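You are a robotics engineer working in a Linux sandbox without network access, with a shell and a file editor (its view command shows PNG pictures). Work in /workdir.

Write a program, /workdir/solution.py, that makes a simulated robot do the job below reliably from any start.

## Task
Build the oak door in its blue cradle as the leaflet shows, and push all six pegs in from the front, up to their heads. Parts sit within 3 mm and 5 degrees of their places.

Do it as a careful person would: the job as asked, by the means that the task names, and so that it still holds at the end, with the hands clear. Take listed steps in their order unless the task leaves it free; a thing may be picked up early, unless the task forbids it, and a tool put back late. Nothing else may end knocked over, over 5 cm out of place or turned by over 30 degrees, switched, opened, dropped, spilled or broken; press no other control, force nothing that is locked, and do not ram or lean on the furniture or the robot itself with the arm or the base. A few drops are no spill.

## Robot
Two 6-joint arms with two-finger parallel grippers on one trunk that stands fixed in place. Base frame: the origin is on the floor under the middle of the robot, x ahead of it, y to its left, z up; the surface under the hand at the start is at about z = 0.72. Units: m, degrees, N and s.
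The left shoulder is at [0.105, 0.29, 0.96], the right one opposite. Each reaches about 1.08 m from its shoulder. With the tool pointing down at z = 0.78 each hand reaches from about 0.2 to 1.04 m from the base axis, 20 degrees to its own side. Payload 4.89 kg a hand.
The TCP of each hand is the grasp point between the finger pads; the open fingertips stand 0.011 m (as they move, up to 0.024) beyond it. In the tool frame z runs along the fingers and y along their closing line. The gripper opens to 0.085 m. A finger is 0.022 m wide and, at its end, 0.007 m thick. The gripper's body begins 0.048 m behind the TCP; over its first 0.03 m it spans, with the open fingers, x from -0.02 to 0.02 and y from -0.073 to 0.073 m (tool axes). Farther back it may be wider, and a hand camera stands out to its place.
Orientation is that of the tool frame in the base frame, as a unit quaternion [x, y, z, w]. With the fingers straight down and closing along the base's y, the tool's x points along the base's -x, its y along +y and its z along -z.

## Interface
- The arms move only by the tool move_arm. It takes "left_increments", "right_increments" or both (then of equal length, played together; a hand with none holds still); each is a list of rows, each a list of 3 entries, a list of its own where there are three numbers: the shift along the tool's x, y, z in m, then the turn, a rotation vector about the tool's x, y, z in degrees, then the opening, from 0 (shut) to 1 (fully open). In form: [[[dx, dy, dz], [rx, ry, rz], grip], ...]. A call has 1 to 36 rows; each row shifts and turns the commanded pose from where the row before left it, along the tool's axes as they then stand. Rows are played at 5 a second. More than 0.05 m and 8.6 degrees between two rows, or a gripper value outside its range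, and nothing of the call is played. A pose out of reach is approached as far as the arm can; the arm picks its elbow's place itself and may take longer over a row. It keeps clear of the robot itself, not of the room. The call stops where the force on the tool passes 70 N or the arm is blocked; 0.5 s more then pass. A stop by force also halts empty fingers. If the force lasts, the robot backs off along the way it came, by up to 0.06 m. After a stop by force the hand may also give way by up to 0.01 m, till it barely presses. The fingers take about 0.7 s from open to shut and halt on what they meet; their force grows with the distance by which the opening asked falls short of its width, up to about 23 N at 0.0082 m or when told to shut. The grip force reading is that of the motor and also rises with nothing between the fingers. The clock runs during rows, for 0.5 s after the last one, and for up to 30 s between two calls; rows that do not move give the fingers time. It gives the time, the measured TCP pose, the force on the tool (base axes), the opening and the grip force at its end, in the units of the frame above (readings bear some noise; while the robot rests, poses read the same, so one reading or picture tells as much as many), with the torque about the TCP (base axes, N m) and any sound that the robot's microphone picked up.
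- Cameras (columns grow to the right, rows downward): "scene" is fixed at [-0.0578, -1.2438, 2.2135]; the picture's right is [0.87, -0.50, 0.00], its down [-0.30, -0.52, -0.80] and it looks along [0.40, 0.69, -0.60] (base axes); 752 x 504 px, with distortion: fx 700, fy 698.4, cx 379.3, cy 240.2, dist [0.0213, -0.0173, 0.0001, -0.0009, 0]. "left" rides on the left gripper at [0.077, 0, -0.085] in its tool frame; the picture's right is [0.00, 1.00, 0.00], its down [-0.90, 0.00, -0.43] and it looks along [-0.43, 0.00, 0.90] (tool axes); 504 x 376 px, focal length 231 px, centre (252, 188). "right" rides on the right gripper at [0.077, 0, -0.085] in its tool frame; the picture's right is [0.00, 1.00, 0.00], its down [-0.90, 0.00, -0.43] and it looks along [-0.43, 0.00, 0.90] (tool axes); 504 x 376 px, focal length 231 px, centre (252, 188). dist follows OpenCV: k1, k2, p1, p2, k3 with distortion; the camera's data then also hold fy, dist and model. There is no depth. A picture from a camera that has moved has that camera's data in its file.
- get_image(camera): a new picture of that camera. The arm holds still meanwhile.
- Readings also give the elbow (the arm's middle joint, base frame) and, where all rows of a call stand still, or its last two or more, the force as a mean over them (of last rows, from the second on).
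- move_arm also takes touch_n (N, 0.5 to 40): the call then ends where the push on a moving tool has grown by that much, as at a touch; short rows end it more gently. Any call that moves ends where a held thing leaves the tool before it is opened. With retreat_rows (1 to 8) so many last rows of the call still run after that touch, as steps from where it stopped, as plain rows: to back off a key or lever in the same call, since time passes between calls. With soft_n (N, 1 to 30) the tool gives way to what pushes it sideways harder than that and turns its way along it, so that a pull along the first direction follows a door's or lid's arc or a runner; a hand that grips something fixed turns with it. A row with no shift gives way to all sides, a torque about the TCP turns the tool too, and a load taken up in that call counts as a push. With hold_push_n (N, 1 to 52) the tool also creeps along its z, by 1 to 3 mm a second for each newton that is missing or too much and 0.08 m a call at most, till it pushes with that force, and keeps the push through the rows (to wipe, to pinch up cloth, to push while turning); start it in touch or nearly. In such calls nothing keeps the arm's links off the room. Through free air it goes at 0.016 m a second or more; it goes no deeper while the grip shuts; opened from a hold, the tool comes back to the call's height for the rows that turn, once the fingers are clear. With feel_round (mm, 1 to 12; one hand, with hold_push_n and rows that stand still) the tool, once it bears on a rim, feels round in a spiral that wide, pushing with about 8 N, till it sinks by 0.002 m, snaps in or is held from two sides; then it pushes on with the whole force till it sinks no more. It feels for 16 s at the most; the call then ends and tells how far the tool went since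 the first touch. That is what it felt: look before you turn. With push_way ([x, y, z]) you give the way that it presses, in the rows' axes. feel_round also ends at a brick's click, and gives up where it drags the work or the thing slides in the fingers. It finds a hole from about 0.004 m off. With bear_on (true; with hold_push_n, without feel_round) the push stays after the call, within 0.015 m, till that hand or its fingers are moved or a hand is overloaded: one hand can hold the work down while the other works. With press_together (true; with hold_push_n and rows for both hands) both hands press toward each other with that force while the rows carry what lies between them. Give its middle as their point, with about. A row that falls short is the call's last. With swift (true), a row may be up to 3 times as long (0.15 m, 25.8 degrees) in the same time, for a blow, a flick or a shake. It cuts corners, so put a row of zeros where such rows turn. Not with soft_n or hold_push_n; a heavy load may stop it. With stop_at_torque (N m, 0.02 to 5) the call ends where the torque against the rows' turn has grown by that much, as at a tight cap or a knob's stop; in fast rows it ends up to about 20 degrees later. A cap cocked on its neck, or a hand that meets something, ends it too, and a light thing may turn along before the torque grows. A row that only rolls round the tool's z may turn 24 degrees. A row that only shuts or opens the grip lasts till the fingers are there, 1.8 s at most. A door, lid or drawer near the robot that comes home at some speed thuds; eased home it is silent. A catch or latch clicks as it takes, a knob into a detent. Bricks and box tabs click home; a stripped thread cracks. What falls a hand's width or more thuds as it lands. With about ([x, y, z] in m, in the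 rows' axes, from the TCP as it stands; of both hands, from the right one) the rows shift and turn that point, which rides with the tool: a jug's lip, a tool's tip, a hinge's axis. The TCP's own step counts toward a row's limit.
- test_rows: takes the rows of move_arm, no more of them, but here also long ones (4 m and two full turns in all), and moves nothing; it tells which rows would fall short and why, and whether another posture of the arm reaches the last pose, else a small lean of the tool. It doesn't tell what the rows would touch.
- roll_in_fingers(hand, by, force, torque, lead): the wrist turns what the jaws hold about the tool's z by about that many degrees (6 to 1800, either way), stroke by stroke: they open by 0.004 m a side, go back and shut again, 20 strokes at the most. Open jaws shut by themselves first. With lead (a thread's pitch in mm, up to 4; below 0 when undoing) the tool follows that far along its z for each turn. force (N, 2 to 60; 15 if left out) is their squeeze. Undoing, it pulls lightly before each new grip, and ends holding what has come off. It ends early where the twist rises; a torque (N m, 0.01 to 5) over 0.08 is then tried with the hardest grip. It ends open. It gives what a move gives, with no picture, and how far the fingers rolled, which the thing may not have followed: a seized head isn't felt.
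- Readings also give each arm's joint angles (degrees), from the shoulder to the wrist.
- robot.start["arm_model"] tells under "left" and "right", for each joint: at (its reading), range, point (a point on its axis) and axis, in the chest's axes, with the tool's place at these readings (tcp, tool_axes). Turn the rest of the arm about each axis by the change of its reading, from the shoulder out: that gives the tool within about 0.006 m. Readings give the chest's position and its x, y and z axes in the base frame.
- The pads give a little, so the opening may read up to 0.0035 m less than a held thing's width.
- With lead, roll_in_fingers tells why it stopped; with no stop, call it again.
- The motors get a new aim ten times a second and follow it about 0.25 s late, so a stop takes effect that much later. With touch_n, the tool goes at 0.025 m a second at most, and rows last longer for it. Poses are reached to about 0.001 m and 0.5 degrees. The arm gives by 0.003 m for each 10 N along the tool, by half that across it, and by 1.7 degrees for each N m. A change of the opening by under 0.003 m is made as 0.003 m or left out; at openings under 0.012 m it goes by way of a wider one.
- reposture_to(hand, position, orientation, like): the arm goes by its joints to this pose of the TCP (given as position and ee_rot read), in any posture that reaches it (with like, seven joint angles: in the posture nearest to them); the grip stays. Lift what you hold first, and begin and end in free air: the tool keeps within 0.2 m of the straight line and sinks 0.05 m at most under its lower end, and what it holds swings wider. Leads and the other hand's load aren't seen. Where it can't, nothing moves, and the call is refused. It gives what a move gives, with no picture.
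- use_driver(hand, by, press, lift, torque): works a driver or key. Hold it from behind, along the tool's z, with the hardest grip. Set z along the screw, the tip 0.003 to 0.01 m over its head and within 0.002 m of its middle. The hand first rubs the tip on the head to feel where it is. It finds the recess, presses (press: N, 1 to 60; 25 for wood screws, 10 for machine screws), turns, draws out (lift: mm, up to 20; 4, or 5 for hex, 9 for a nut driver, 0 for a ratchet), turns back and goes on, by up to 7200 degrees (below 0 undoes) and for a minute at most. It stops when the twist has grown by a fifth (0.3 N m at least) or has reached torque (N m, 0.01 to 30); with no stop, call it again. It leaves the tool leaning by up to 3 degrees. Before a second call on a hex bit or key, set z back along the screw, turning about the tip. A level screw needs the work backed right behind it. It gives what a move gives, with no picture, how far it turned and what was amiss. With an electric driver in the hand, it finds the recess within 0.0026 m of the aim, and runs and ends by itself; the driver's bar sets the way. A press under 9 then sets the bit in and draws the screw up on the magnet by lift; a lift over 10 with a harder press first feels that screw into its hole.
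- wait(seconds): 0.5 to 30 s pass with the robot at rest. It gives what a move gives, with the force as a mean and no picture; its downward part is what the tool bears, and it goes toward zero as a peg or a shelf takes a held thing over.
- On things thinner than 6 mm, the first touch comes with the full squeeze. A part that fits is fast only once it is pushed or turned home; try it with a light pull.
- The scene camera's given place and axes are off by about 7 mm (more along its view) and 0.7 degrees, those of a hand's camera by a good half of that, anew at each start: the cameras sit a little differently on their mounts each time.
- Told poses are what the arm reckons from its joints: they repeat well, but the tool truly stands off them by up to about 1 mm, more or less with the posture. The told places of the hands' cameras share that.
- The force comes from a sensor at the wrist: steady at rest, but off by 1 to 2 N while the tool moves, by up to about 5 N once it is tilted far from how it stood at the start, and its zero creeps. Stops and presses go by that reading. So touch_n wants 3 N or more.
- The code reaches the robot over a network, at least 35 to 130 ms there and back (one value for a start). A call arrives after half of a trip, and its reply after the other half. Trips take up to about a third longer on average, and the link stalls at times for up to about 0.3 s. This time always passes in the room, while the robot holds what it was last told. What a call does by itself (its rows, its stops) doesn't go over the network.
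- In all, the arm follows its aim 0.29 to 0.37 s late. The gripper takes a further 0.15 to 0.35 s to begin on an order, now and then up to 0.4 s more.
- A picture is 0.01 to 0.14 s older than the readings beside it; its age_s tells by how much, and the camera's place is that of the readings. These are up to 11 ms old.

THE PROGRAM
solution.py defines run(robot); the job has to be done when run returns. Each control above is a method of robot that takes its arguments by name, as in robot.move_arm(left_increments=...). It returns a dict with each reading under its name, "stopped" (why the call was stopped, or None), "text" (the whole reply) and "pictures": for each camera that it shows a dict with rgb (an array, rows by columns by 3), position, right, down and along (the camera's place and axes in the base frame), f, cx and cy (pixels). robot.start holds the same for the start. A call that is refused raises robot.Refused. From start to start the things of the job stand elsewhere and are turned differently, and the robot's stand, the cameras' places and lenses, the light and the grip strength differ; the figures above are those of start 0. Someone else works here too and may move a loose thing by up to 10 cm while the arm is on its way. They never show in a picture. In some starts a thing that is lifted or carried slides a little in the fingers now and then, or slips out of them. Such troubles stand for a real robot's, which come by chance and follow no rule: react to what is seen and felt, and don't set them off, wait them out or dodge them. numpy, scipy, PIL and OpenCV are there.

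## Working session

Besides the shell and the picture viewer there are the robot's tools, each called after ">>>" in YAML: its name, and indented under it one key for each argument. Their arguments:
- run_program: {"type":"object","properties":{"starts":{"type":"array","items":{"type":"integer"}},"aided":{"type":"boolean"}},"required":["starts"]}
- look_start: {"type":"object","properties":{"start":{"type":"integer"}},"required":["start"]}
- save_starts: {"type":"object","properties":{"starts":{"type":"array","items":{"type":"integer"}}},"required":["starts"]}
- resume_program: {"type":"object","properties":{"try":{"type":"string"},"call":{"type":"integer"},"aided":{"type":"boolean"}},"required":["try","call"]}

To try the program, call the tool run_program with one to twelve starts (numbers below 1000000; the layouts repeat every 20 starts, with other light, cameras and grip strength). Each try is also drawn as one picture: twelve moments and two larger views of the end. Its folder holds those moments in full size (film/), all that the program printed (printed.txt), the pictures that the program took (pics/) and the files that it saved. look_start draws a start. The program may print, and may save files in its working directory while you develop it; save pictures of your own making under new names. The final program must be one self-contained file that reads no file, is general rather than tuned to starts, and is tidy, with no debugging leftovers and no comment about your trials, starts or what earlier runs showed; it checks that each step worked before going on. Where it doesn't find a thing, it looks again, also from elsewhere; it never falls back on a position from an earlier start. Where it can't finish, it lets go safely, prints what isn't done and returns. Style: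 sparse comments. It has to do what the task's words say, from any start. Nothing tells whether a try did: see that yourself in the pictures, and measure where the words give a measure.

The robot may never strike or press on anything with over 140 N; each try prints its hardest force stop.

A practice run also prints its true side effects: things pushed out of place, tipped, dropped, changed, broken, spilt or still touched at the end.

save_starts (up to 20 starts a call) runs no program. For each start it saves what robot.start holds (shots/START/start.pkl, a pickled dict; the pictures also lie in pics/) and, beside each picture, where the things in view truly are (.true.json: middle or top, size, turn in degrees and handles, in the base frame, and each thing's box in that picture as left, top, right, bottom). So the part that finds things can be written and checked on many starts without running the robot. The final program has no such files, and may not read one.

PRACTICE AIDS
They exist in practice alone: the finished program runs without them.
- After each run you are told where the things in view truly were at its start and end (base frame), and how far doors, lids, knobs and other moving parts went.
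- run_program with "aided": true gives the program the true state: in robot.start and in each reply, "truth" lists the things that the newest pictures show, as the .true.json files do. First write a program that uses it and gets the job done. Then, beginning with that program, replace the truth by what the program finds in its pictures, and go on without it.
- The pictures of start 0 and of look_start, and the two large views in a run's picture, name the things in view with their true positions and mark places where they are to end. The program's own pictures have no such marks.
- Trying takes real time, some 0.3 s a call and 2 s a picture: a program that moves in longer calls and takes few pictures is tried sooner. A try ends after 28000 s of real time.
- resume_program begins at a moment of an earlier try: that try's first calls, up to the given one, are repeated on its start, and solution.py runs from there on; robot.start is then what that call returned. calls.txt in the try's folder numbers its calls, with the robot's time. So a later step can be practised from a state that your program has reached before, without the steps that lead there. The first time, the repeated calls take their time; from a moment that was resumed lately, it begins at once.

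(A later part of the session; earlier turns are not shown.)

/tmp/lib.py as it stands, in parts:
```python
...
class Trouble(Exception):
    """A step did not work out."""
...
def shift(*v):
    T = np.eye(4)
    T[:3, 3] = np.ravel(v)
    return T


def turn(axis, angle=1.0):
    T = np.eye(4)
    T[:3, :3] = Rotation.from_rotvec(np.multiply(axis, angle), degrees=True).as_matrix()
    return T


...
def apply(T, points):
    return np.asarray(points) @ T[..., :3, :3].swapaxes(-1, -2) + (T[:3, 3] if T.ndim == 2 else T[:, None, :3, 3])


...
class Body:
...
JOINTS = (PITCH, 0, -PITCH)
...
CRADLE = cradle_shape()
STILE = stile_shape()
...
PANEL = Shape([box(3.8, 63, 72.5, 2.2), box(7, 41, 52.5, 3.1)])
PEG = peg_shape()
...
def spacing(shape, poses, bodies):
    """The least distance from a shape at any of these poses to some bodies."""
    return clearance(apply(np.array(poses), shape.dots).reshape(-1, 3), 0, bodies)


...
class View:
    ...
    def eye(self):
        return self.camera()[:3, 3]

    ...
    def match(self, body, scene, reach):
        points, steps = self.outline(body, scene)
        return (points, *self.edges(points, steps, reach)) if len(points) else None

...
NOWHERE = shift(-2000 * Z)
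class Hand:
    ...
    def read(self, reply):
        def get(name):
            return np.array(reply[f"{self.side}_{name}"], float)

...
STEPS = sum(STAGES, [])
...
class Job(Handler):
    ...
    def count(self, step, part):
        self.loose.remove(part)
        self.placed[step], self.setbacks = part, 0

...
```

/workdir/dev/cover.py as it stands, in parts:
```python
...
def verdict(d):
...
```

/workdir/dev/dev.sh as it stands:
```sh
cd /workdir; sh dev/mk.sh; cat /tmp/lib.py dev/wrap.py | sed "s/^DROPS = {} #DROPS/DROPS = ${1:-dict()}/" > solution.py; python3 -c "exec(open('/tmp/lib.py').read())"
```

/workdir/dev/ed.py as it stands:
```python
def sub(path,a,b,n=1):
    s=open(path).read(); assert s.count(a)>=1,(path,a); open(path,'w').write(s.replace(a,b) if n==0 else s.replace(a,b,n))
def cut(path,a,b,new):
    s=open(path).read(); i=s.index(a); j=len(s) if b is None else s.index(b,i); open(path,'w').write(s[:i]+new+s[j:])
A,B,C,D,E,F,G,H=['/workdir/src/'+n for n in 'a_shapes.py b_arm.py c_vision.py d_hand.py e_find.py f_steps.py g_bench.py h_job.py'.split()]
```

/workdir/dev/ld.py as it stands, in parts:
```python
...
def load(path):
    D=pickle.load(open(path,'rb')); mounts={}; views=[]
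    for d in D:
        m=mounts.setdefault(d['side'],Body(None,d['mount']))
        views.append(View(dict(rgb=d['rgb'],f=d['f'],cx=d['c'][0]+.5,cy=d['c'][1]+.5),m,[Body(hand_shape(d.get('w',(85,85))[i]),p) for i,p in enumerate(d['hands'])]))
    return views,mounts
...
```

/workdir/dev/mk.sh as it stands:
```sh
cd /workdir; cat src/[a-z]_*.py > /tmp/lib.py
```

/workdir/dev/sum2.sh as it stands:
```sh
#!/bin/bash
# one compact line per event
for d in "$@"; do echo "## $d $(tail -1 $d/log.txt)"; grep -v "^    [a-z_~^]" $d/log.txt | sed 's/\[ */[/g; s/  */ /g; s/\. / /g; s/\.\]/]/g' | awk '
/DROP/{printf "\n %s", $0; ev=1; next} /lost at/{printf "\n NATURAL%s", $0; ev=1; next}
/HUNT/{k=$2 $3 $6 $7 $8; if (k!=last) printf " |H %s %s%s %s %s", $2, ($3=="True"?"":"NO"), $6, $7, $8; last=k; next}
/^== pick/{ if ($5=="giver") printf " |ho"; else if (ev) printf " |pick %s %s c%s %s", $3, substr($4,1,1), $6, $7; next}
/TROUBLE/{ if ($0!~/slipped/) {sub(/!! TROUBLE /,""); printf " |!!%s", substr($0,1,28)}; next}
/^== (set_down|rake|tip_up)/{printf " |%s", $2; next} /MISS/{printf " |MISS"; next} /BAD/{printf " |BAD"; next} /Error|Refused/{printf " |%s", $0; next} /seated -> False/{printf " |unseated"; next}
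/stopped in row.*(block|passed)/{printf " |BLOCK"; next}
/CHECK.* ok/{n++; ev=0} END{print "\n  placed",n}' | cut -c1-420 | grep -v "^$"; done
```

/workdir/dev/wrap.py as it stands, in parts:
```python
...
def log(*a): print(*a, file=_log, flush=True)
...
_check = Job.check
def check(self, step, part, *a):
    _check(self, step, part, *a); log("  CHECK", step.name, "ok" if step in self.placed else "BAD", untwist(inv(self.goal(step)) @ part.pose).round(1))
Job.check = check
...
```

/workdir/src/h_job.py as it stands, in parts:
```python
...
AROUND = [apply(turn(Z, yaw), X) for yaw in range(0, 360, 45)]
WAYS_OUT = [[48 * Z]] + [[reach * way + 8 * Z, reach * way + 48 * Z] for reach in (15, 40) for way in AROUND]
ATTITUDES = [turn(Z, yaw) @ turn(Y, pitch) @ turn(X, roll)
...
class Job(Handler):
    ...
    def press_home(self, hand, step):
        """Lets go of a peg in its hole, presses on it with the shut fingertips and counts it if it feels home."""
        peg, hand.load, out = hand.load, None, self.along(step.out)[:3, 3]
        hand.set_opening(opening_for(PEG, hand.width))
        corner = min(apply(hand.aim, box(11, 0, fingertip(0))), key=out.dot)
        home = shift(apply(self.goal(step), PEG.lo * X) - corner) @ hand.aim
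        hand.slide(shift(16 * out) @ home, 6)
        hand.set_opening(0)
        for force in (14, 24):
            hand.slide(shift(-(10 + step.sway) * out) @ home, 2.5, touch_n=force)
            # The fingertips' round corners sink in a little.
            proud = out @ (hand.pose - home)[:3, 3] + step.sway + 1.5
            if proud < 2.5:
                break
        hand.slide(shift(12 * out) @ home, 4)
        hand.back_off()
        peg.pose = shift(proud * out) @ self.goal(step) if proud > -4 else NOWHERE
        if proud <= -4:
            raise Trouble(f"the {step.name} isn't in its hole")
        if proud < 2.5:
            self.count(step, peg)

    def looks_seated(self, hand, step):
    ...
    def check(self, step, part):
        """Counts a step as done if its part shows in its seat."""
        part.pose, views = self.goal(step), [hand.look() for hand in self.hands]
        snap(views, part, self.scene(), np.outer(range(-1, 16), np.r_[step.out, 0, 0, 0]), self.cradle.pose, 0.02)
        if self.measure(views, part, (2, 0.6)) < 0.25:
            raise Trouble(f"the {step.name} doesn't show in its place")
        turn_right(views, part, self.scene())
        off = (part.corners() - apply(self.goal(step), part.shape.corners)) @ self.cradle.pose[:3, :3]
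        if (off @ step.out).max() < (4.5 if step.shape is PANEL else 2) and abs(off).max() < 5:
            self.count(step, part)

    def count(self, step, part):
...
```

>>> run_program:
  starts: [100,101,102,103,104,105,106,107,108,109,110,111]

```text
start 100: the program ran to its end; ended at 777 s after 336 calls; force stops 0; side effects: none; picture: runs/030_start100/film.png
truly, at the start (base frame, m): grooved door stile middle [0.76, 0.354, 0.742], turned -92.0 degrees; grooved door stile middle [0.683, 0.317, 0.742], turned -91.0 degrees; end door rail middle [0.71, 0.64, 0.823], turned -90.0 degrees; centre door rail middle [0.91, 0.64, 0.823], turned -90.0 degrees; end door rail middle [0.81, 0.64, 0.823], turned -90.0 degrees; raised door panel middle [0.84, 0.03, 0.798], turned -90.0 degrees; raised door panel middle [0.92, 0.03, 0.798], turned -90.0 degrees; square headed peg middle [0.741, 0.115, 0.753], turned -90.0 degrees; square headed peg middle [0.741, 0.077, 0.753], turned -90.0 degrees; square headed peg middle [0.741, 0.039, 0.753], turned -90.0 degrees; square headed peg middle [0.741, 0.001, 0.753], turned -90.0 degrees; square headed peg middle [0.741, -0.037, 0.753], turned -90.0 degrees; square headed peg middle [0.741, -0.075, 0.753], turned -90.0 degrees
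truly, at the end (base frame, m): grooved door stile middle [0.89, 0.35, 0.792], turned -90.0 degrees; grooved door stile middle [0.89, 0.35, 0.967], turned 90.0 degrees; end door rail middle [0.89, 0.508, 0.88], turned -90.0 degrees; centre door rail middle [0.89, 0.35, 0.88], turned -90.0 degrees; end door rail middle [0.89, 0.193, 0.88], turned 90.0 degrees; raised door panel middle [0.89, 0.43, 0.879], turned 90.0 degrees; raised door panel middle [0.89, 0.272, 0.879], turned -90.0 degrees; square headed peg middle [0.882, 0.508, 0.798], turned -90.0 degrees; square headed peg middle [0.882, 0.35, 0.798], turned -89.0 degrees; square headed peg middle [0.882, 0.192, 0.798], turned -90.0 degrees; square headed peg middle [0.882, 0.508, 0.962], turned -91.0 degrees; square headed peg middle [0.882, 0.35, 0.962], turned -89.0 degrees; square headed peg middle [0.882, 0.193, 0.962], turned -90.0 degrees
The door is built and all six pegs are in.

start 101: the program ran to its end; ended at 774 s after 354 calls; force stops 0; side effects: none; picture: runs/030_start101/film.png
truly, at the start (base frame, m): grooved door stile middle [0.738, 0.156, 0.742], turned -104.0 degrees; grooved door stile middle [0.619, 0.093, 0.742], turned -101.0 degrees; end door rail middle [0.66, 0.39, 0.823], turned -90.0 degrees; centre door rail middle [0.86, 0.39, 0.823], turned -90.0 degrees; end door rail middle [0.76, 0.39, 0.823], turned -90.0 degrees; raised door panel middle [0.79, -0.22, 0.798], turned -90.0 degrees; raised door panel middle [0.87, -0.22, 0.798], turned -90.0 degrees; square headed peg middle [0.691, -0.135, 0.753], turned -90.0 degrees; square headed peg middle [0.691, -0.173, 0.753], turned -90.0 degrees; square headed peg middle [0.691, -0.211,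 0.753], turned -90.0 degrees; square headed peg middle [0.691, -0.249, 0.753], turned -90.0 degrees; square headed peg middle [0.691, -0.287, 0.753], turned -90.0 degrees; square headed peg middle [0.691, -0.325, 0.753], turned -90.0 degrees
truly, at the end (base frame, m): grooved door stile middle [0.84, 0.1, 0.792], turned -90.0 degrees; grooved door stile middle [0.84, 0.1, 0.967], turned 90.0 degrees; end door rail middle [0.84, 0.258, 0.88], turned -90.0 degrees; centre door rail middle [0.84, 0.1, 0.88], turned -90.0 degrees; end door rail middle [0.84, -0.057, 0.88], turned 90.0 degrees; raised door panel middle [0.84, 0.179, 0.879], turned -90.0 degrees; raised door panel middle [0.84, 0.022, 0.879], turned -90.0 degrees; square headed peg middle [0.832, 0.258, 0.798], turned -90.0 degrees; square headed peg middle [0.832, 0.1, 0.798], turned -91.0 degrees; square headed peg middle [0.832, -0.057, 0.798], turned -90.0 degrees; square headed peg middle [0.832, 0.257, 0.962], turned -89.0 degrees; square headed peg middle [0.832, 0.101, 0.962], turned -90.0 degrees; square headed peg middle [0.832, -0.058, 0.962], turned -90.0 degrees
The door is built and all six pegs are in.

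start 102: the program ran to its end; ended at 952 s after 422 calls; force stops 0; side effects: none; picture: runs/030_start102/film.png
truly, at the start (base frame, m): grooved door stile middle [0.716, 0.345, 0.742], turned -97.0 degrees; grooved door stile middle [0.625, 0.341, 0.742], turned -100.0 degrees; end door rail middle [0.66, 0.59, 0.823], turned -90.0 degrees; centre door rail middle [0.86, 0.59, 0.823], turned -90.0 degrees; end door rail middle [0.76, 0.59, 0.823], turned -90.0 degrees; raised door panel middle [0.79, -0.02, 0.798], turned -90.0 degrees; raised door panel middle [0.87, -0.02, 0.798], turned -90.0 degrees; square headed peg middle [0.691, 0.065, 0.753], turned -90.0 degrees; square headed peg middle [0.691, 0.027, 0.753], turned -90.0 degrees; square headed peg middle [0.691, -0.011, 0.753], turned -90.0 degrees; square headed peg middle [0.691, -0.049, 0.753], turned -90.0 degrees; square headed peg middle [0.691, -0.087, 0.753], turned -90.0 degrees; square headed peg middle [0.691, -0.125, 0.753], turned -90.0 degrees
truly, at the end (base frame, m): grooved door stile middle [0.84, 0.3, 0.792], turned -90.0 degrees; grooved door stile middle [0.84, 0.3, 0.967], turned -90.0 degrees; end door rail middle [0.84, 0.458, 0.88], turned -90.0 degrees; centre door rail middle [0.84, 0.3, 0.88], turned -90.0 degrees; end door rail middle [0.84, 0.142, 0.88], turned 90.0 degrees; raised door panel middle [0.84, 0.378, 0.879], turned -90.0 degrees; raised door panel middle [0.84, 0.22, 0.879], turned 90.0 degrees; square headed peg middle [0.832, 0.457, 0.798], turned -89.0 degrees; square headed peg middle [0.832, 0.3, 0.798], turned -90.0 degrees; square headed peg middle [0.832, 0.142, 0.798], turned -90.0 degrees; square headed peg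 middle [0.832, 0.457, 0.962], turned -89.0 degrees; square headed peg middle [0.832, 0.3, 0.962], turned -91.0 degrees; square headed peg middle [0.832, 0.143, 0.962], turned -90.0 degrees
The door is built and all six pegs are in.

start 103: the program ran to its end; ended at 809 s after 352 calls; force stops 0; side effects: none; picture: runs/030_start103/film.png
truly, at the start (base frame, m): grooved door stile middle [0.799, 0.225, 0.742], turned -98.0 degrees; grooved door stile middle [0.707, 0.282, 0.742], turned -89.0 degrees; end door rail middle [0.71, 0.54, 0.823], turned -90.0 degrees; centre door rail middle [0.91, 0.54, 0.823], turned -90.0 degrees; end door rail middle [0.81, 0.54, 0.823], turned -90.0 degrees; raised door panel middle [0.84, -0.07, 0.798], turned -90.0 degrees; raised door panel middle [0.92, -0.07, 0.798], turned -90.0 degrees; square headed peg middle [0.741, 0.015, 0.753], turned -90.0 degrees; square headed peg middle [0.741, -0.023, 0.753], turned -90.0 degrees; square headed peg middle [0.741, -0.061, 0.753], turned -90.0 degrees; square headed peg middle [0.741, -0.099, 0.753], turned -90.0 degrees; square headed peg middle [0.741, -0.137, 0.753], turned -90.0 degrees; square headed peg middle [0.741, -0.175, 0.753], turned -90.0 degrees
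truly, at the end (base frame, m): grooved door stile middle [0.89, 0.249, 0.792], turned -90.0 degrees; grooved door stile middle [0.89, 0.249, 0.967], turned 90.0 degrees; end door rail middle [0.89, 0.406, 0.88], turned -90.0 degrees; centre door rail middle [0.89, 0.249, 0.88], turned -90.0 degrees; end door rail middle [0.89, 0.092, 0.88], turned 90.0 degrees; raised door panel middle [0.89, 0.327, 0.879], turned -90.0 degrees; raised door panel middle [0.89, 0.17, 0.879], turned -90.0 degrees; square headed peg middle [0.882, 0.407, 0.798], turned -90.0 degrees; square headed peg middle [0.882, 0.249, 0.798], turned -89.0 degrees; square headed peg middle [0.882, 0.092, 0.798], turned -90.0 degrees; square headed peg middle [0.881, 0.407, 0.962], turned -91.0 degrees; square headed peg middle [0.882, 0.249, 0.962], turned -89.0 degrees; square headed peg middle [0.882, 0.092, 0.962], turned -90.0 degrees
The door is built and all six pegs are in.

start 104: the program ran to its end; ended at 1505 s after 707 calls; force stops 0; side effects: none; picture: runs/030_start104/film.png
truly, at the start (base frame, m): grooved door stile middle [0.767, -0.119, 0.742], turned -91.0 degrees; grooved door stile middle [0.677, -0.142, 0.742], turned -85.0 degrees; end door rail middle [0.71, 0.14, 0.823], turned -90.0 degrees; centre door rail middle [0.91, 0.14, 0.823], turned -90.0 degrees; end door rail middle [0.81, 0.14, 0.823], turned -90.0 degrees; raised door panel middle [0.84, -0.47, 0.798], turned -90.0 degrees; raised door panel middle [0.92, -0.47, 0.798], turned -90.0 degrees; square headed peg middle [0.741, -0.385, 0.753], turned -90.0 degrees; square headed peg middle [0.741, -0.423, 0.753], turned -90.0 degrees; square headed peg middle [0.741, -0.461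, 0.753], turned -90.0 degrees; square headed peg middle [0.741, -0.499, 0.753], turned -90.0 degrees; square headed peg middle [0.741, -0.537, 0.753], turned -90.0 degrees; square headed peg middle [0.741, -0.575, 0.753], turned -90.0 degrees
truly, at the end (base frame, m): grooved door stile middle [0.89, -0.15, 0.792], turned 90.0 degrees; grooved door stile middle [0.89, -0.15, 0.967], turned 90.0 degrees; end door rail middle [0.89, 0.008, 0.88], turned -90.0 degrees; centre door rail middle [0.89, -0.15, 0.88], turned -90.0 degrees; end door rail middle [0.89, -0.307, 0.88], turned 90.0 degrees; raised door panel middle [0.89, -0.071, 0.879], turned 90.0 degrees; raised door panel middle [0.89, -0.228, 0.879], turned 90.0 degrees; square headed peg middle [0.882, 0.007, 0.798], turned -90.0 degrees; square headed peg middle [0.882, -0.15, 0.798], turned -90.0 degrees; square headed peg middle [0.882, -0.308, 0.798], turned -90.0 degrees; square headed peg middle [0.882, 0.008, 0.962], turned -90.0 degrees; square headed peg middle [0.882, -0.149, 0.962], turned -91.0 degrees; square headed peg middle [0.882, -0.307, 0.962], turned -90.0 degrees
The door is built and all six pegs are in.

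start 105: the program ran to its end; ended at 884 s after 384 calls; force stops 0; side effects: none; picture: runs/030_start105/film.png
truly, at the start (base frame, m): grooved door stile middle [0.617, 0.467, 0.742], turned -91.0 degrees; grooved door stile middle [0.525, 0.415, 0.742], turned -75.0 degrees; end door rail middle [0.56, 0.69, 0.823], turned -90.0 degrees; centre door rail middle [0.76, 0.69, 0.823], turned -90.0 degrees; end door rail middle [0.66, 0.69, 0.823], turned -90.0 degrees; raised door panel middle [0.69, 0.08, 0.798], turned -90.0 degrees; raised door panel middle [0.77, 0.08, 0.798], turned -90.0 degrees; square headed peg middle [0.591, 0.165, 0.753], turned -90.0 degrees; square headed peg middle [0.591, 0.127, 0.753], turned -90.0 degrees; square headed peg middle [0.591, 0.089, 0.753], turned -90.0 degrees; square headed peg middle [0.591, 0.051, 0.753], turned -90.0 degrees; square headed peg middle [0.591, 0.013, 0.753], turned -90.0 degrees; square headed peg middle [0.591, -0.025, 0.753], turned -90.0 degrees
truly, at the end (base frame, m): grooved door stile middle [0.74, 0.401, 0.792], turned -90.0 degrees; grooved door stile middle [0.74, 0.401, 0.967], turned -90.0 degrees; end door rail middle [0.74, 0.559, 0.88], turned -90.0 degrees; centre door rail middle [0.74, 0.401, 0.88], turned -90.0 degrees; end door rail middle [0.74, 0.244, 0.88], turned 90.0 degrees; raised door panel middle [0.74, 0.479, 0.879], turned -90.0 degrees; raised door panel middle [0.74, 0.322, 0.879], turned -90.0 degrees; square headed peg middle [0.732, 0.558, 0.798], turned -89.0 degrees; square headed peg middle [0.732, 0.401, 0.798], turned -91.0 degrees; square headed peg middle [0.732, 0.243, 0.798], turned -90.0 degrees; square headed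 peg middle [0.732, 0.558, 0.962], turned -89.0 degrees; square headed peg middle [0.732, 0.401, 0.962], turned -89.0 degrees; square headed peg middle [0.732, 0.244, 0.962], turned -90.0 degrees
The door is built and all six pegs are in.

start 106: the program ran to its end; ended at 911 s after 394 calls; force stops 0; side effects: none; picture: runs/030_start106/film.png
truly, at the start (base frame, m): grooved door stile middle [0.774, 0.196, 0.742], turned -93.0 degrees; grooved door stile middle [0.605, 0.212, 0.742], turned -95.0 degrees; end door rail middle [0.66, 0.49, 0.823], turned -90.0 degrees; centre door rail middle [0.86, 0.49, 0.823], turned -90.0 degrees; end door rail middle [0.76, 0.49, 0.823], turned -90.0 degrees; raised door panel middle [0.79, -0.12, 0.798], turned -90.0 degrees; raised door panel middle [0.87, -0.12, 0.798], turned -90.0 degrees; square headed peg middle [0.691, -0.035, 0.753], turned -90.0 degrees; square headed peg middle [0.691, -0.073, 0.753], turned -90.0 degrees; square headed peg middle [0.691, -0.111, 0.753], turned -90.0 degrees; square headed peg middle [0.691, -0.149, 0.753], turned -90.0 degrees; square headed peg middle [0.691, -0.187, 0.753], turned -90.0 degrees; square headed peg middle [0.691, -0.225, 0.753], turned -90.0 degrees
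truly, at the end (base frame, m): grooved door stile middle [0.84, 0.201, 0.792], turned -90.0 degrees; grooved door stile middle [0.84, 0.201, 0.967], turned -90.0 degrees; end door rail middle [0.84, 0.359, 0.88], turned -90.0 degrees; centre door rail middle [0.84, 0.2, 0.88], turned -90.0 degrees; end door rail middle [0.84, 0.043, 0.88], turned 90.0 degrees; raised door panel middle [0.84, 0.279, 0.879], turned -90.0 degrees; raised door panel middle [0.84, 0.121, 0.879], turned -90.0 degrees; square headed peg middle [0.832, 0.358, 0.798], turned -90.0 degrees; square headed peg middle [0.832, 0.2, 0.798], turned -90.0 degrees; square headed peg middle [0.832, 0.043, 0.798], turned -90.0 degrees; square headed peg middle [0.831, 0.358, 0.962], turned -93.0 degrees; square headed peg middle [0.832, 0.2, 0.962], turned -90.0 degrees; square headed peg middle [0.832, 0.043, 0.962], turned -90.0 degrees
The door is built and all six pegs are in.

start 107: the program ran to its end; ended at 767 s after 338 calls; force stops 0; side effects: none; picture: runs/030_start107/film.png
truly, at the start (base frame, m): grooved door stile middle [0.78, 0.378, 0.742], turned -96.0 degrees; grooved door stile middle [0.705, 0.324, 0.742], turned -93.0 degrees; end door rail middle [0.71, 0.64, 0.823], turned -90.0 degrees; centre door rail middle [0.91, 0.64, 0.823], turned -90.0 degrees; end door rail middle [0.81, 0.64, 0.823], turned -90.0 degrees; raised door panel middle [0.84, 0.03, 0.798], turned -90.0 degrees; raised door panel middle [0.92, 0.03, 0.798], turned -90.0 degrees; square headed peg middle [0.741, 0.115, 0.753], turned -90.0 degrees; square headed peg middle [0.741, 0.077, 0.753], turned -90.0 degrees; square headed peg middle [0.741, 0.039, 0.753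], turned -90.0 degrees; square headed peg middle [0.741, 0.001, 0.753], turned -90.0 degrees; square headed peg middle [0.741, -0.037, 0.753], turned -90.0 degrees; square headed peg middle [0.741, -0.075, 0.753], turned -90.0 degrees
truly, at the end (base frame, m): grooved door stile middle [0.89, 0.35, 0.792], turned -90.0 degrees; grooved door stile middle [0.89, 0.351, 0.967], turned 90.0 degrees; end door rail middle [0.89, 0.508, 0.88], turned -90.0 degrees; centre door rail middle [0.89, 0.35, 0.88], turned -90.0 degrees; end door rail middle [0.89, 0.193, 0.88], turned 90.0 degrees; raised door panel middle [0.89, 0.43, 0.879], turned 90.0 degrees; raised door panel middle [0.89, 0.271, 0.879], turned -90.0 degrees; square headed peg middle [0.882, 0.508, 0.798], turned -91.0 degrees; square headed peg middle [0.882, 0.351, 0.798], turned -90.0 degrees; square headed peg middle [0.882, 0.193, 0.798], turned -90.0 degrees; square headed peg middle [0.882, 0.508, 0.962], turned -90.0 degrees; square headed peg middle [0.882, 0.351, 0.962], turned -91.0 degrees; square headed peg middle [0.882, 0.194, 0.962], turned -90.0 degrees
The door is built and all six pegs are in.

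start 108: the program ran to its end; ended at 767 s after 339 calls; force stops 0; side effects: none; picture: runs/030_start108/film.png
truly, at the start (base frame, m): grooved door stile middle [0.769, 0.382, 0.742], turned -87.0 degrees; grooved door stile middle [0.655, 0.363, 0.742], turned -84.0 degrees; end door rail middle [0.71, 0.64, 0.823], turned -90.0 degrees; centre door rail middle [0.91, 0.64, 0.823], turned -90.0 degrees; end door rail middle [0.81, 0.64, 0.823], turned -90.0 degrees; raised door panel middle [0.84, 0.03, 0.798], turned -90.0 degrees; raised door panel middle [0.92, 0.03, 0.798], turned -90.0 degrees; square headed peg middle [0.741, 0.115, 0.753], turned -90.0 degrees; square headed peg middle [0.741, 0.077, 0.753], turned -90.0 degrees; square headed peg middle [0.741, 0.039, 0.753], turned -90.0 degrees; square headed peg middle [0.741, 0.001, 0.753], turned -90.0 degrees; square headed peg middle [0.741, -0.037, 0.753], turned -90.0 degrees; square headed peg middle [0.741, -0.075, 0.753], turned -90.0 degrees
truly, at the end (base frame, m): grooved door stile middle [0.89, 0.349, 0.792], turned -90.0 degrees; grooved door stile middle [0.89, 0.349, 0.967], turned -90.0 degrees; end door rail middle [0.89, 0.506, 0.88], turned -90.0 degrees; centre door rail middle [0.89, 0.349, 0.88], turned -90.0 degrees; end door rail middle [0.89, 0.192, 0.88], turned 90.0 degrees; raised door panel middle [0.89, 0.428, 0.879], turned 90.0 degrees; raised door panel middle [0.89, 0.271, 0.879], turned -90.0 degrees; square headed peg middle [0.882, 0.507, 0.798], turned -90.0 degrees; square headed peg middle [0.882, 0.349, 0.798], turned -90.0 degrees; square headed peg middle [0.882, 0.192, 0.798], turned -90.0 degrees; square headed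 peg middle [0.882, 0.506, 0.962], turned -89.0 degrees; square headed peg middle [0.882, 0.349, 0.962], turned -90.0 degrees; square headed peg middle [0.882, 0.192, 0.962], turned -90.0 degrees
The door is built and all six pegs are in.

start 109: the program ran to its end; ended at 776 s after 346 calls; force stops 0; side effects: none; picture: runs/030_start109/film.png
truly, at the start (base frame, m): grooved door stile middle [0.789, 0.35, 0.742], turned -98.0 degrees; grooved door stile middle [0.661, 0.373, 0.742], turned -93.0 degrees; end door rail middle [0.71, 0.64, 0.823], turned -90.0 degrees; centre door rail middle [0.91, 0.64, 0.823], turned -90.0 degrees; end door rail middle [0.81, 0.64, 0.823], turned -90.0 degrees; raised door panel middle [0.84, 0.03, 0.798], turned -90.0 degrees; raised door panel middle [0.92, 0.03, 0.798], turned -90.0 degrees; square headed peg middle [0.741, 0.115, 0.753], turned -90.0 degrees; square headed peg middle [0.741, 0.077, 0.753], turned -90.0 degrees; square headed peg middle [0.741, 0.039, 0.753], turned -90.0 degrees; square headed peg middle [0.741, 0.001, 0.753], turned -90.0 degrees; square headed peg middle [0.741, -0.037, 0.753], turned -90.0 degrees; square headed peg middle [0.741, -0.075, 0.753], turned -90.0 degrees
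truly, at the end (base frame, m): grooved door stile middle [0.89, 0.35, 0.792], turned -90.0 degrees; grooved door stile middle [0.89, 0.35, 0.967], turned -90.0 degrees; end door rail middle [0.89, 0.508, 0.88], turned -90.0 degrees; centre door rail middle [0.89, 0.35, 0.88], turned -90.0 degrees; end door rail middle [0.89, 0.192, 0.88], turned 90.0 degrees; raised door panel middle [0.89, 0.43, 0.879], turned 90.0 degrees; raised door panel middle [0.89, 0.27, 0.879], turned -90.0 degrees; square headed peg middle [0.882, 0.507, 0.798], turned -90.0 degrees; square headed peg middle [0.882, 0.35, 0.798], turned -91.0 degrees; square headed peg middle [0.882, 0.192, 0.798], turned -90.0 degrees; square headed peg middle [0.882, 0.507, 0.962], turned -91.0 degrees; square headed peg middle [0.882, 0.35, 0.962], turned -91.0 degrees; square headed peg middle [0.882, 0.192, 0.962], turned -89.0 degrees
The door is built and all six pegs are in.

start 110: the program ran to its end; ended at 802 s after 348 calls; force stops 0; side effects: none; picture: runs/030_start110/film.png
truly, at the start (base frame, m): grooved door stile middle [0.738, 0.177, 0.742], turned -78.0 degrees; grooved door stile middle [0.62, 0.151, 0.742], turned -92.0 degrees; end door rail middle [0.66, 0.49, 0.823], turned -90.0 degrees; centre door rail middle [0.86, 0.49, 0.823], turned -90.0 degrees; end door rail middle [0.76, 0.49, 0.823], turned -90.0 degrees; raised door panel middle [0.79, -0.12, 0.798], turned -90.0 degrees; raised door panel middle [0.87, -0.12, 0.798], turned -90.0 degrees; square headed peg middle [0.691, -0.035, 0.753], turned -90.0 degrees; square headed peg middle [0.691, -0.073, 0.753], turned -90.0 degrees; square headed peg middle [0.691, -0.111, 0.753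], turned -90.0 degrees; square headed peg middle [0.691, -0.149, 0.753], turned -90.0 degrees; square headed peg middle [0.691, -0.187, 0.753], turned -90.0 degrees; square headed peg middle [0.691, -0.225, 0.753], turned -90.0 degrees
truly, at the end (base frame, m): grooved door stile middle [0.84, 0.2, 0.792], turned -90.0 degrees; grooved door stile middle [0.84, 0.201, 0.967], turned -90.0 degrees; end door rail middle [0.84, 0.358, 0.88], turned -90.0 degrees; centre door rail middle [0.84, 0.201, 0.88], turned -90.0 degrees; end door rail middle [0.84, 0.043, 0.88], turned 90.0 degrees; raised door panel middle [0.84, 0.279, 0.879], turned -90.0 degrees; raised door panel middle [0.84, 0.121, 0.879], turned -90.0 degrees; square headed peg middle [0.832, 0.358, 0.798], turned -90.0 degrees; square headed peg middle [0.832, 0.201, 0.798], turned -91.0 degrees; square headed peg middle [0.832, 0.043, 0.798], turned -90.0 degrees; square headed peg middle [0.832, 0.358, 0.962], turned -92.0 degrees; square headed peg middle [0.832, 0.201, 0.962], turned -90.0 degrees; square headed peg middle [0.832, 0.044, 0.962], turned -90.0 degrees
The door is built and all six pegs are in.

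start 111: the program ran to its end; ended at 786 s after 335 calls; force stops 0; side effects: none; picture: runs/030_start111/film.png
truly, at the start (base frame, m): grooved door stile middle [0.748, 0.276, 0.742], turned -100.0 degrees; grooved door stile middle [0.625, 0.219, 0.742], turned -84.0 degrees; end door rail middle [0.66, 0.59, 0.823], turned -90.0 degrees; centre door rail middle [0.86, 0.59, 0.823], turned -90.0 degrees; end door rail middle [0.76, 0.59, 0.823], turned -90.0 degrees; raised door panel middle [0.79, -0.02, 0.798], turned -90.0 degrees; raised door panel middle [0.87, -0.02, 0.798], turned -90.0 degrees; square headed peg middle [0.691, 0.065, 0.753], turned -90.0 degrees; square headed peg middle [0.691, 0.027, 0.753], turned -90.0 degrees; square headed peg middle [0.691, -0.011, 0.753], turned -90.0 degrees; square headed peg middle [0.691, -0.049, 0.753], turned -90.0 degrees; square headed peg middle [0.691, -0.087, 0.753], turned -90.0 degrees; square headed peg middle [0.691, -0.125, 0.753], turned -90.0 degrees
truly, at the end (base frame, m): grooved door stile middle [0.84, 0.301, 0.792], turned -90.0 degrees; grooved door stile middle [0.84, 0.3, 0.967], turned -90.0 degrees; end door rail middle [0.84, 0.458, 0.88], turned -90.0 degrees; centre door rail middle [0.84, 0.3, 0.88], turned -90.0 degrees; end door rail middle [0.84, 0.143, 0.88], turned 90.0 degrees; raised door panel middle [0.84, 0.379, 0.879], turned -90.0 degrees; raised door panel middle [0.84, 0.221, 0.879], turned -90.0 degrees; square headed peg middle [0.832, 0.458, 0.798], turned -90.0 degrees; square headed peg middle [0.832, 0.3, 0.798], turned -90.0 degrees; square headed peg middle [0.832, 0.143, 0.798], turned -90.0 degrees; square headed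 peg middle [0.832, 0.458, 0.962], turned -89.0 degrees; square headed peg middle [0.832, 0.3, 0.962], turned -89.0 degrees; square headed peg middle [0.832, 0.143, 0.962], turned -90.0 degrees
The door is built and all six pegs are in.
```

```bash
cd /workdir; cp -r src /tmp/src_v9; bash dev/sum2.sh runs/030_* | cut -c1-330; grep -h "felt" runs/030_*/log.txt | sed 's/\[ */[/' | awk '{print $2, $5, substr($6,2)}' | sort -k1,2 -k3n | awk '{k=$1" "$2; printf "%s%s ", (k!=l? "\n" k ": ":""), $3; l=k}'; echo; grep -h "trace" runs/030_*/log.txt | awk '{print $3}' | sort -n | head -4
```

```text
## runs/030_start100 done real 554s
  placed 13
## runs/030_start101 done real 554s
  placed 13
## runs/030_start102 done real 668s
 NATURAL #160 lost at [-91 -198 267] None of 15  |H panel [-59 -255 42] |pick panel r c5.4 w13 |ho |!!the part isn't where it was |ho
  placed 13
## runs/030_start103 done real 588s
 |ho
  placed 13
## runs/030_start104 done real 1020s
 |BAD |BAD |BAD |BAD |BAD |BAD |BAD |BAD |BAD |BAD |BAD |BAD |BAD |BAD
  placed 13
## runs/030_start105 done real 609s
 NATURAL #278 lost at [-158 170 141] None of 12  |H peg [-155 167 6] |pick peg l c9.0 w10
  placed 13
## runs/030_start106 done real 643s
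 NATURAL #215 lost at [-137 158 94] None of 6  |H peg [-143 159 5] |pick peg l c8.5 w10
  placed 13
## runs/030_start107 done real 518s
  placed 13
## runs/030_start108 done real 553s
  placed 13
## runs/030_start109 done real 559s
  placed 13
## runs/030_start110 done real 583s
  placed 13
## runs/030_start111 done real 563s
  placed 13

lower 14: 0.8 1. 1. 1. 1. 1.2 1.2 1.3 1.3 1.3 1.3 1.3 1.3 1.4 1.4 1.4 1.5 1.6 1.6 1.6 1.6 1.6 1.6 1.6 1.7 1.7 1.7 1.7 1.7 1.8 1.8 1.8 1.8 1.9 2. 2.4 
upper 14: 10. 10. 10.3 10.3 10.6 10.7 10.7 10.7 10.7 10.7 10.8 10.9 10.9 10.9 11.1 11.1 11.1 11.1 11.1 11.1 11.2 11.2 11.2 11.3 11.3 11.3 11.3 11.4 11.4 11.4 11.4 11.5 11.5 11.7 11.7 12.1 
3.93
4.23
4.27
4.33
```

```bash
cd /workdir && export OMP_NUM_THREADS=1 OPENBLAS_NUM_THREADS=1 && cat > dev/pegcov.py <<'EOF'
exec(open('/workdir/dev/cover.py').read().split("if __name__=='__main__':\n  for k")[0])
def make(k,rng):
    while True:
        x,y,yaw=rng.uniform(-90,30),rng.choice(JOINTS)+rng.normal()*35,rng.uniform(0,360)
        T=shift(x,y,0)@turn(Z,yaw); head=apply(T,-8*X); floor=11.6*(abs(head[0])<44.7 and abs(head[1])<215)
        T=shift(x,y,floor+19.7)@turn(Z,yaw)@turn(Y,-90) if rng.random()<.12 else shift((floor+5.2)*Z)@T
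        if spacing(PEG,[T],[Body(CRADLE,np.eye(4)),Body(STILE,STEPS[0].pose)])>0.1: break
    n=int(rng.choice([7,10])); return dict(k=k,n=n,snap=dict(loose=[('PEG',NOWHERE)],placed=[s.name for s in STEPS[:n]]),i=0,a=T,b=T)
if __name__=='__main__':
    out=[]
    for k in map(int,sys.argv[2:]):
        rng=np.random.default_rng(k)
        for _ in range(int(sys.argv[1])):
            d=make(k,rng); d['v']=verdict(d); out.append(d)
    pickle.dump(out,open(f'/tmp/pegcov{sys.argv[2]}.pkl','wb'))
EOF
(python3 dev/pegcov.py 60 0 4 &); time python3 dev/pegcov.py 60 1 6; sleep 15; cat > dev/pegrep.py <<'EOF'
import pickle,glob,numpy as np
from collections import Counter
D=sum((pickle.load(open(f,'rb')) for f in glob.glob('/tmp/pegcov*.pkl')),[])
for lo in range(-90,30,15):
    E=[d for d in D if lo<=d['b'][0,3]<lo+15]; print(lo,dict(Counter(d['v'] for d in E)),[(int(d['b'][1,3]),'S' if d['b'][2,0]>.5 else int(np.degrees(np.arctan2(d['b'][1,0],d['b'][0,0])))) for d in E if d['v']=='NONE'][:9])
EOF
python3 dev/pegrep.py
```

```text
-90 {'pick': 39, 'NONE': 1} [(267, -142)]
-75 {'pick': 37} []
-60 {'pick': 16, 'NONE': 1} [(-144, 80)]
-45 {'pick': 29, 'NONE': 4} [(114, -168), (116, -163), (-16, 'S'), (150, 68)]
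-30 {'pick': 11, 'NONE': 17} [(-167, -169), (140, 126), (139, -123), (-168, -143), (-49, 'S'), (-134, -73), (-166, 71), (169, 146), (48, -170)]
-15 {'NONE': 21, 'pick': 2} [(6, 77), (-134, 123), (1, -116), (35, 118), (20, -146), (-171, -170), (125, 71), (-145, -114), (-151, 31)]
0 {'NONE': 27, 'pick': 1} [(147, 174), (154, -176), (30, -52), (-148, 173), (-15, 88), (0, -69), (9, 38), (-161, 21), (3, -110)]
15 {'NONE': 32, 'pick': 2} [(146, 2), (-14, -75), (-33, 'S'), (15, 7), (35, 'S'), (50, 'S'), (18, 138), (-41, 17), (0, 'S')]
real	5m17.945s
user	5m16.367s
sys	0m0.147s
```

```bash
cd /workdir && grep "CHECK\|^== p" runs/030_start104/log.txt | cut -c1-120 | sed -n 1,48p; grep -n "BAD" runs/030_start104/log.txt | head -1
```

```text
== pick stile right  cost 0.2 w22 z [ 0. -0. -1.] cam [-0.03 -1.    0.  ] real 127s
== place lower stile right z [-0.  0. -1.] cam [0. 1. 0.]
  CHECK lower stile ok [-0.2 -0.1  0.7  0.1  0.2  0.1]
== pick end left  cost 0.0 w45 z [ 0.5   0.   -0.87] cam [-0.87 -0.   -0.5 ] real 173s
== place left rail left z [ 0.5  -0.   -0.86] cam [-0.86  0.   -0.5 ]
  CHECK left rail ok [-0.4 -0.6  1.1  0.1 -0.1 -0.3]
== pick end right  cost 6.6 w22 z [ 0.01  0.41 -0.91] cam [-0.01 -0.91 -0.41] real 200s
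== place right rail right z [-0.   -0.41 -0.91] cam [ 0.    0.91 -0.41]
  CHECK right rail ok [-0.1 -0.2  0.4 -0.1  0.  -0. ]
== pick centre left  cost 2.0 w45 z [ 0.87  0.   -0.5 ] cam [-0.5   0.   -0.87] real 252s
== place centre rail left z [ 0.87 -0.   -0.5 ] cam [-0.5   0.   -0.87]
  CHECK centre rail ok [ 0.1  0.3  0.3  0.1 -0.  -0.2]
== pick panel right  cost 6.3 w14 z [ 0.01 -0.57 -0.82] cam [ 0.01  0.82 -0.57] real 280s
== place left panel right z [ 0.    0.57 -0.82] cam [-0.   -0.82 -0.57]
  CHECK left panel ok [ 0.1  0.6  2.1 -0.3 -0.   0.1]
== pick panel right  cost 2.9 w14 z [ 0.   -0.21 -0.98] cam [-0.   -0.98  0.21] real 318s
== place right panel right z [ 0.    0.2  -0.98] cam [0.   0.98 0.2 ]
  CHECK right panel ok [-0.2  1.1  2.  -0.   0.1 -0.1]
== pick stile right  cost 2.1 w22 z [ 0.05 -0.57 -0.82] cam [ 0.07 -0.81  0.58] real 357s
== place upper stile right z [ 0.    0.58 -0.82] cam [0.   0.82 0.58]
  CHECK upper stile BAD [-0.1  0.1 -1.7 -0.2  0.1 -0. ]
== pick stile right  cost 2.3 w22 z [ 0.    0.71 -0.7 ] cam [0.   0.7  0.71] real 405s
== place upper stile right z [ 0.    0.7  -0.71] cam [0.   0.71 0.7 ]
  CHECK upper stile BAD [-0.1 -0.3 -1.7 -0.2  0.1 -0.1]
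== pick stile right  cost 2.3 w22 z [-0.    0.71 -0.7 ] cam [0.   0.7  0.71] real 438s
== place upper stile right z [ 0.    0.71 -0.71] cam [0.   0.71 0.71]
  CHECK upper stile BAD [-0.2 -0.1 -1.7 -0.2  0.1 -0.1]
== pick stile right  cost 2.3 w22 z [-0.    0.71 -0.71] cam [0.   0.71 0.71] real 472s
== place upper stile right z [ 0.    0.7  -0.71] cam [0.   0.71 0.7 ]
  CHECK upper stile BAD [-0.2  0.4 -1.8 -0.2  0.  -0. ]
== pick stile right  cost 2.3 w22 z [ 0.    0.71 -0.7 ] cam [0.   0.7  0.71] real 505s
== place upper stile right z [ 0.    0.71 -0.7 ] cam [0.   0.7  0.71]
  CHECK upper stile BAD [-0.4  0.6 -1.9 -0.1  0.   0. ]
== pick stile right  cost 2.3 w22 z [ 0.    0.71 -0.71] cam [0.   0.71 0.71] real 538s
== place upper stile right z [ 0.    0.71 -0.7 ] cam [0.   0.7  0.71]
  CHECK upper stile BAD [-0.2 -0.6 -1.9 -0.2 -0.  -0.1]
== pick stile right  cost 2.3 w22 z [ 0.    0.71 -0.7 ] cam [0.   0.7  0.71] real 572s
== place upper stile right z [ 0.    0.71 -0.71] cam [0.   0.71 0.71]
  CHECK upper stile BAD [-0.3  0.3 -1.6 -0.1  0.  -0.1]
== pick stile right  cost 2.3 w22 z [ 0.    0.71 -0.71] cam [0.   0.71 0.71] real 607s
== place upper stile right z [ 0.    0.7  -0.71] cam [0.   0.71 0.7 ]
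  CHECK upper stile BAD [-0.2  0.3 -1.9 -0.2  0.  -0. ]
== pick stile right  cost 2.3 w22 z [ 0.    0.71 -0.7 ] cam [0.   0.7  0.71] real 643s
== place upper stile right z [ 0.    0.7  -0.71] cam [0.   0.71 0.7 ]
  CHECK upper stile BAD [-0.2 -0.5 -1.7 -0.2 -0.  -0.1]
== pick stile right  cost 2.3 w22 z [ 0.    0.71 -0.7 ] cam [0.   0.7  0.71] real 676s
== place upper stile right z [ 0.    0.7  -0.71] cam [0.   0.71 0.7 ]
  CHECK upper stile BAD [-0.2 -0.2 -1.7 -0.2 -0.  -0. ]
236:  CHECK upper stile BAD [-0.1  0.1 -1.7 -0.2  0.1 -0. ]
```

```bash
cd /workdir && python3 - <<'EOF'
import glob,re,numpy as np
from collections import defaultdict
D=defaultdict(list)
for f in glob.glob('runs/02[6-9]_*/log.txt')+glob.glob('runs/03*/log.txt'):
    seen=set()
    for l in open(f):
        m=re.match(r'  CHECK (.*) (ok|BAD) \[(.*)\]',l)
        if m and 'peg' not in m[1] and m[1] not in seen:
            seen.add(m[1]); v=np.array(m[3].split(),float); k=m[1] if 'stile' in m[1] else m[1].split()[1]
            up=v[2]*(-1 if k=='upper stile' else 1); L={'rail':22,'panel':63}.get(k,180)
            D[k].append((up,up+abs(np.radians(v[3]))*L,abs(v[0])+abs(np.radians(v[4]))*95,abs(v[1]),m[2]=='BAD'))
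for k,v in D.items():
    v=np.array(v); print(k,len(v),'up mean %.1f sd %.1f'%(v[:,0].mean(),v[:,0].std()),'corner',np.sort(v[:,1])[-6:].round(1),'x',np.sort(v[:,2])[-3:].round(1),'y',np.sort(v[:,3])[-3:],'bad',v[:,4].sum())
EOF
```

```text
lower stile 44 up mean 0.4 sd 0.2 corner [0.8 0.8 0.9 1.  1.  1.1] x [0.7 0.7 0.7] y [0.7 0.8 0.8] bad 0.0
rail 129 up mean 0.4 sd 0.3 corner [0.9 0.9 1.1 1.2 1.2 1.3] x [0.7 0.8 0.9] y [0.9 1.1 1.4] bad 0.0
panel 83 up mean 1.7 sd 0.7 corner [2.7 2.8 2.9 2.9 3.1 3.1] x [1.4 1.4 1.7] y [1.6 1.7 1.9] bad 0.0
upper stile 41 up mean 1.2 sd 0.4 corner [1.8 1.8 1.9 1.9 2.  2.3] x [0.6 0.7 0.7] y [0.6 0.8 0.8] bad 2.0
```

```bash
cd /workdir && export OMP_NUM_THREADS=1 OPENBLAS_NUM_THREADS=1 && cat > /tmp/e4.py <<'EOF'
exec(open('/workdir/dev/ed.py').read())
sub(H,'''        if (off @ step.out).max() < (4.5 if step.shape is PANEL else 2) and abs(off).max() < 5:
            self.count(step, part)
''','''        if (off @ step.out).max() > (4.8 if step.shape is PANEL else 3.3) or abs(off).max() > 5.5:
            raise Trouble(f"the {step.name} isn't home")
        self.count(step, part)
''')
sub(H,'''        if proud <= -4:
            raise Trouble(f"the {step.name} isn't in its hole")
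        if proud < 2.5:
            self.count(step, peg)
''','''        if not -4 < proud < 3:
            raise Trouble(f"the {step.name} isn't home")
        self.count(step, peg)
''')
sub(H,'for reach in (15, 40) for way','for reach in (15, 40, 75) for way')
W='/workdir/dev/wrap.py'
sub(W,'''    _check(self, step, part, *a); log(''','''    try: _check(self, step, part, *a)
    finally: log(''')
EOF
python3 /tmp/e4.py; sh dev/mk.sh; cat > dev/pegcov2.py <<'EOF'
exec(open('/workdir/dev/cover.py').read().split("if __name__=='__main__':\n  for k")[0])
f=f'/tmp/pegcov{sys.argv[1]}.pkl'; D=pickle.load(open(f,'rb'))
for d in D:
    if d['v']=='NONE': d['v']=verdict(d)
pickle.dump(D,open(f,'wb'))
EOF
(python3 dev/pegcov2.py 0 &); time python3 dev/pegcov2.py 1; sleep 20; python3 dev/pegrep.py
```

```text
-90 {'pick': 39, 'NONE': 1} [(267, -142)]
-75 {'pick': 37} []
-60 {'pick': 16, 'NONE': 1} [(-144, 80)]
-45 {'pick': 29, 'NONE': 4} [(114, -168), (116, -163), (-16, 'S'), (150, 68)]
-30 {'pick': 11, 'NONE': 17} [(-167, -169), (140, 126), (139, -123), (-168, -143), (-49, 'S'), (-134, -73), (-166, 71), (169, 146), (48, -170)]
-15 {'NONE': 21, 'pick': 2} [(6, 77), (-134, 123), (1, -116), (35, 118), (20, -146), (-171, -170), (125, 71), (-145, -114), (-151, 31)]
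0 {'NONE': 26, 'pick': 2} [(147, 174), (154, -176), (30, -52), (-148, 173), (-15, 88), (0, -69), (-161, 21), (3, -110), (3, 33)]
15 {'NONE': 32, 'pick': 2} [(146, 2), (-14, -75), (-33, 'S'), (15, 7), (35, 'S'), (50, 'S'), (18, 138), (-41, 17), (0, 'S')]
real	2m29.907s
user	2m28.899s
sys	0m0.104s
```

```bash
cd /workdir && sh dev/dev.sh '{"lower stile":.15,"left rail":.12,"right rail":.1,"centre rail":.1,"left panel":.15,"right panel":.15,"upper stile":.15,"lower left peg":.15,"lower right peg":.15,"upper left peg":.2,"upper right peg":.2}' && grep -n "^DROPS" solution.py | cut -c1-80
```

```text
2058:DROPS = {"lower stile":.15,"left rail":.12,"right rail":.1,"centre rail":.1
```

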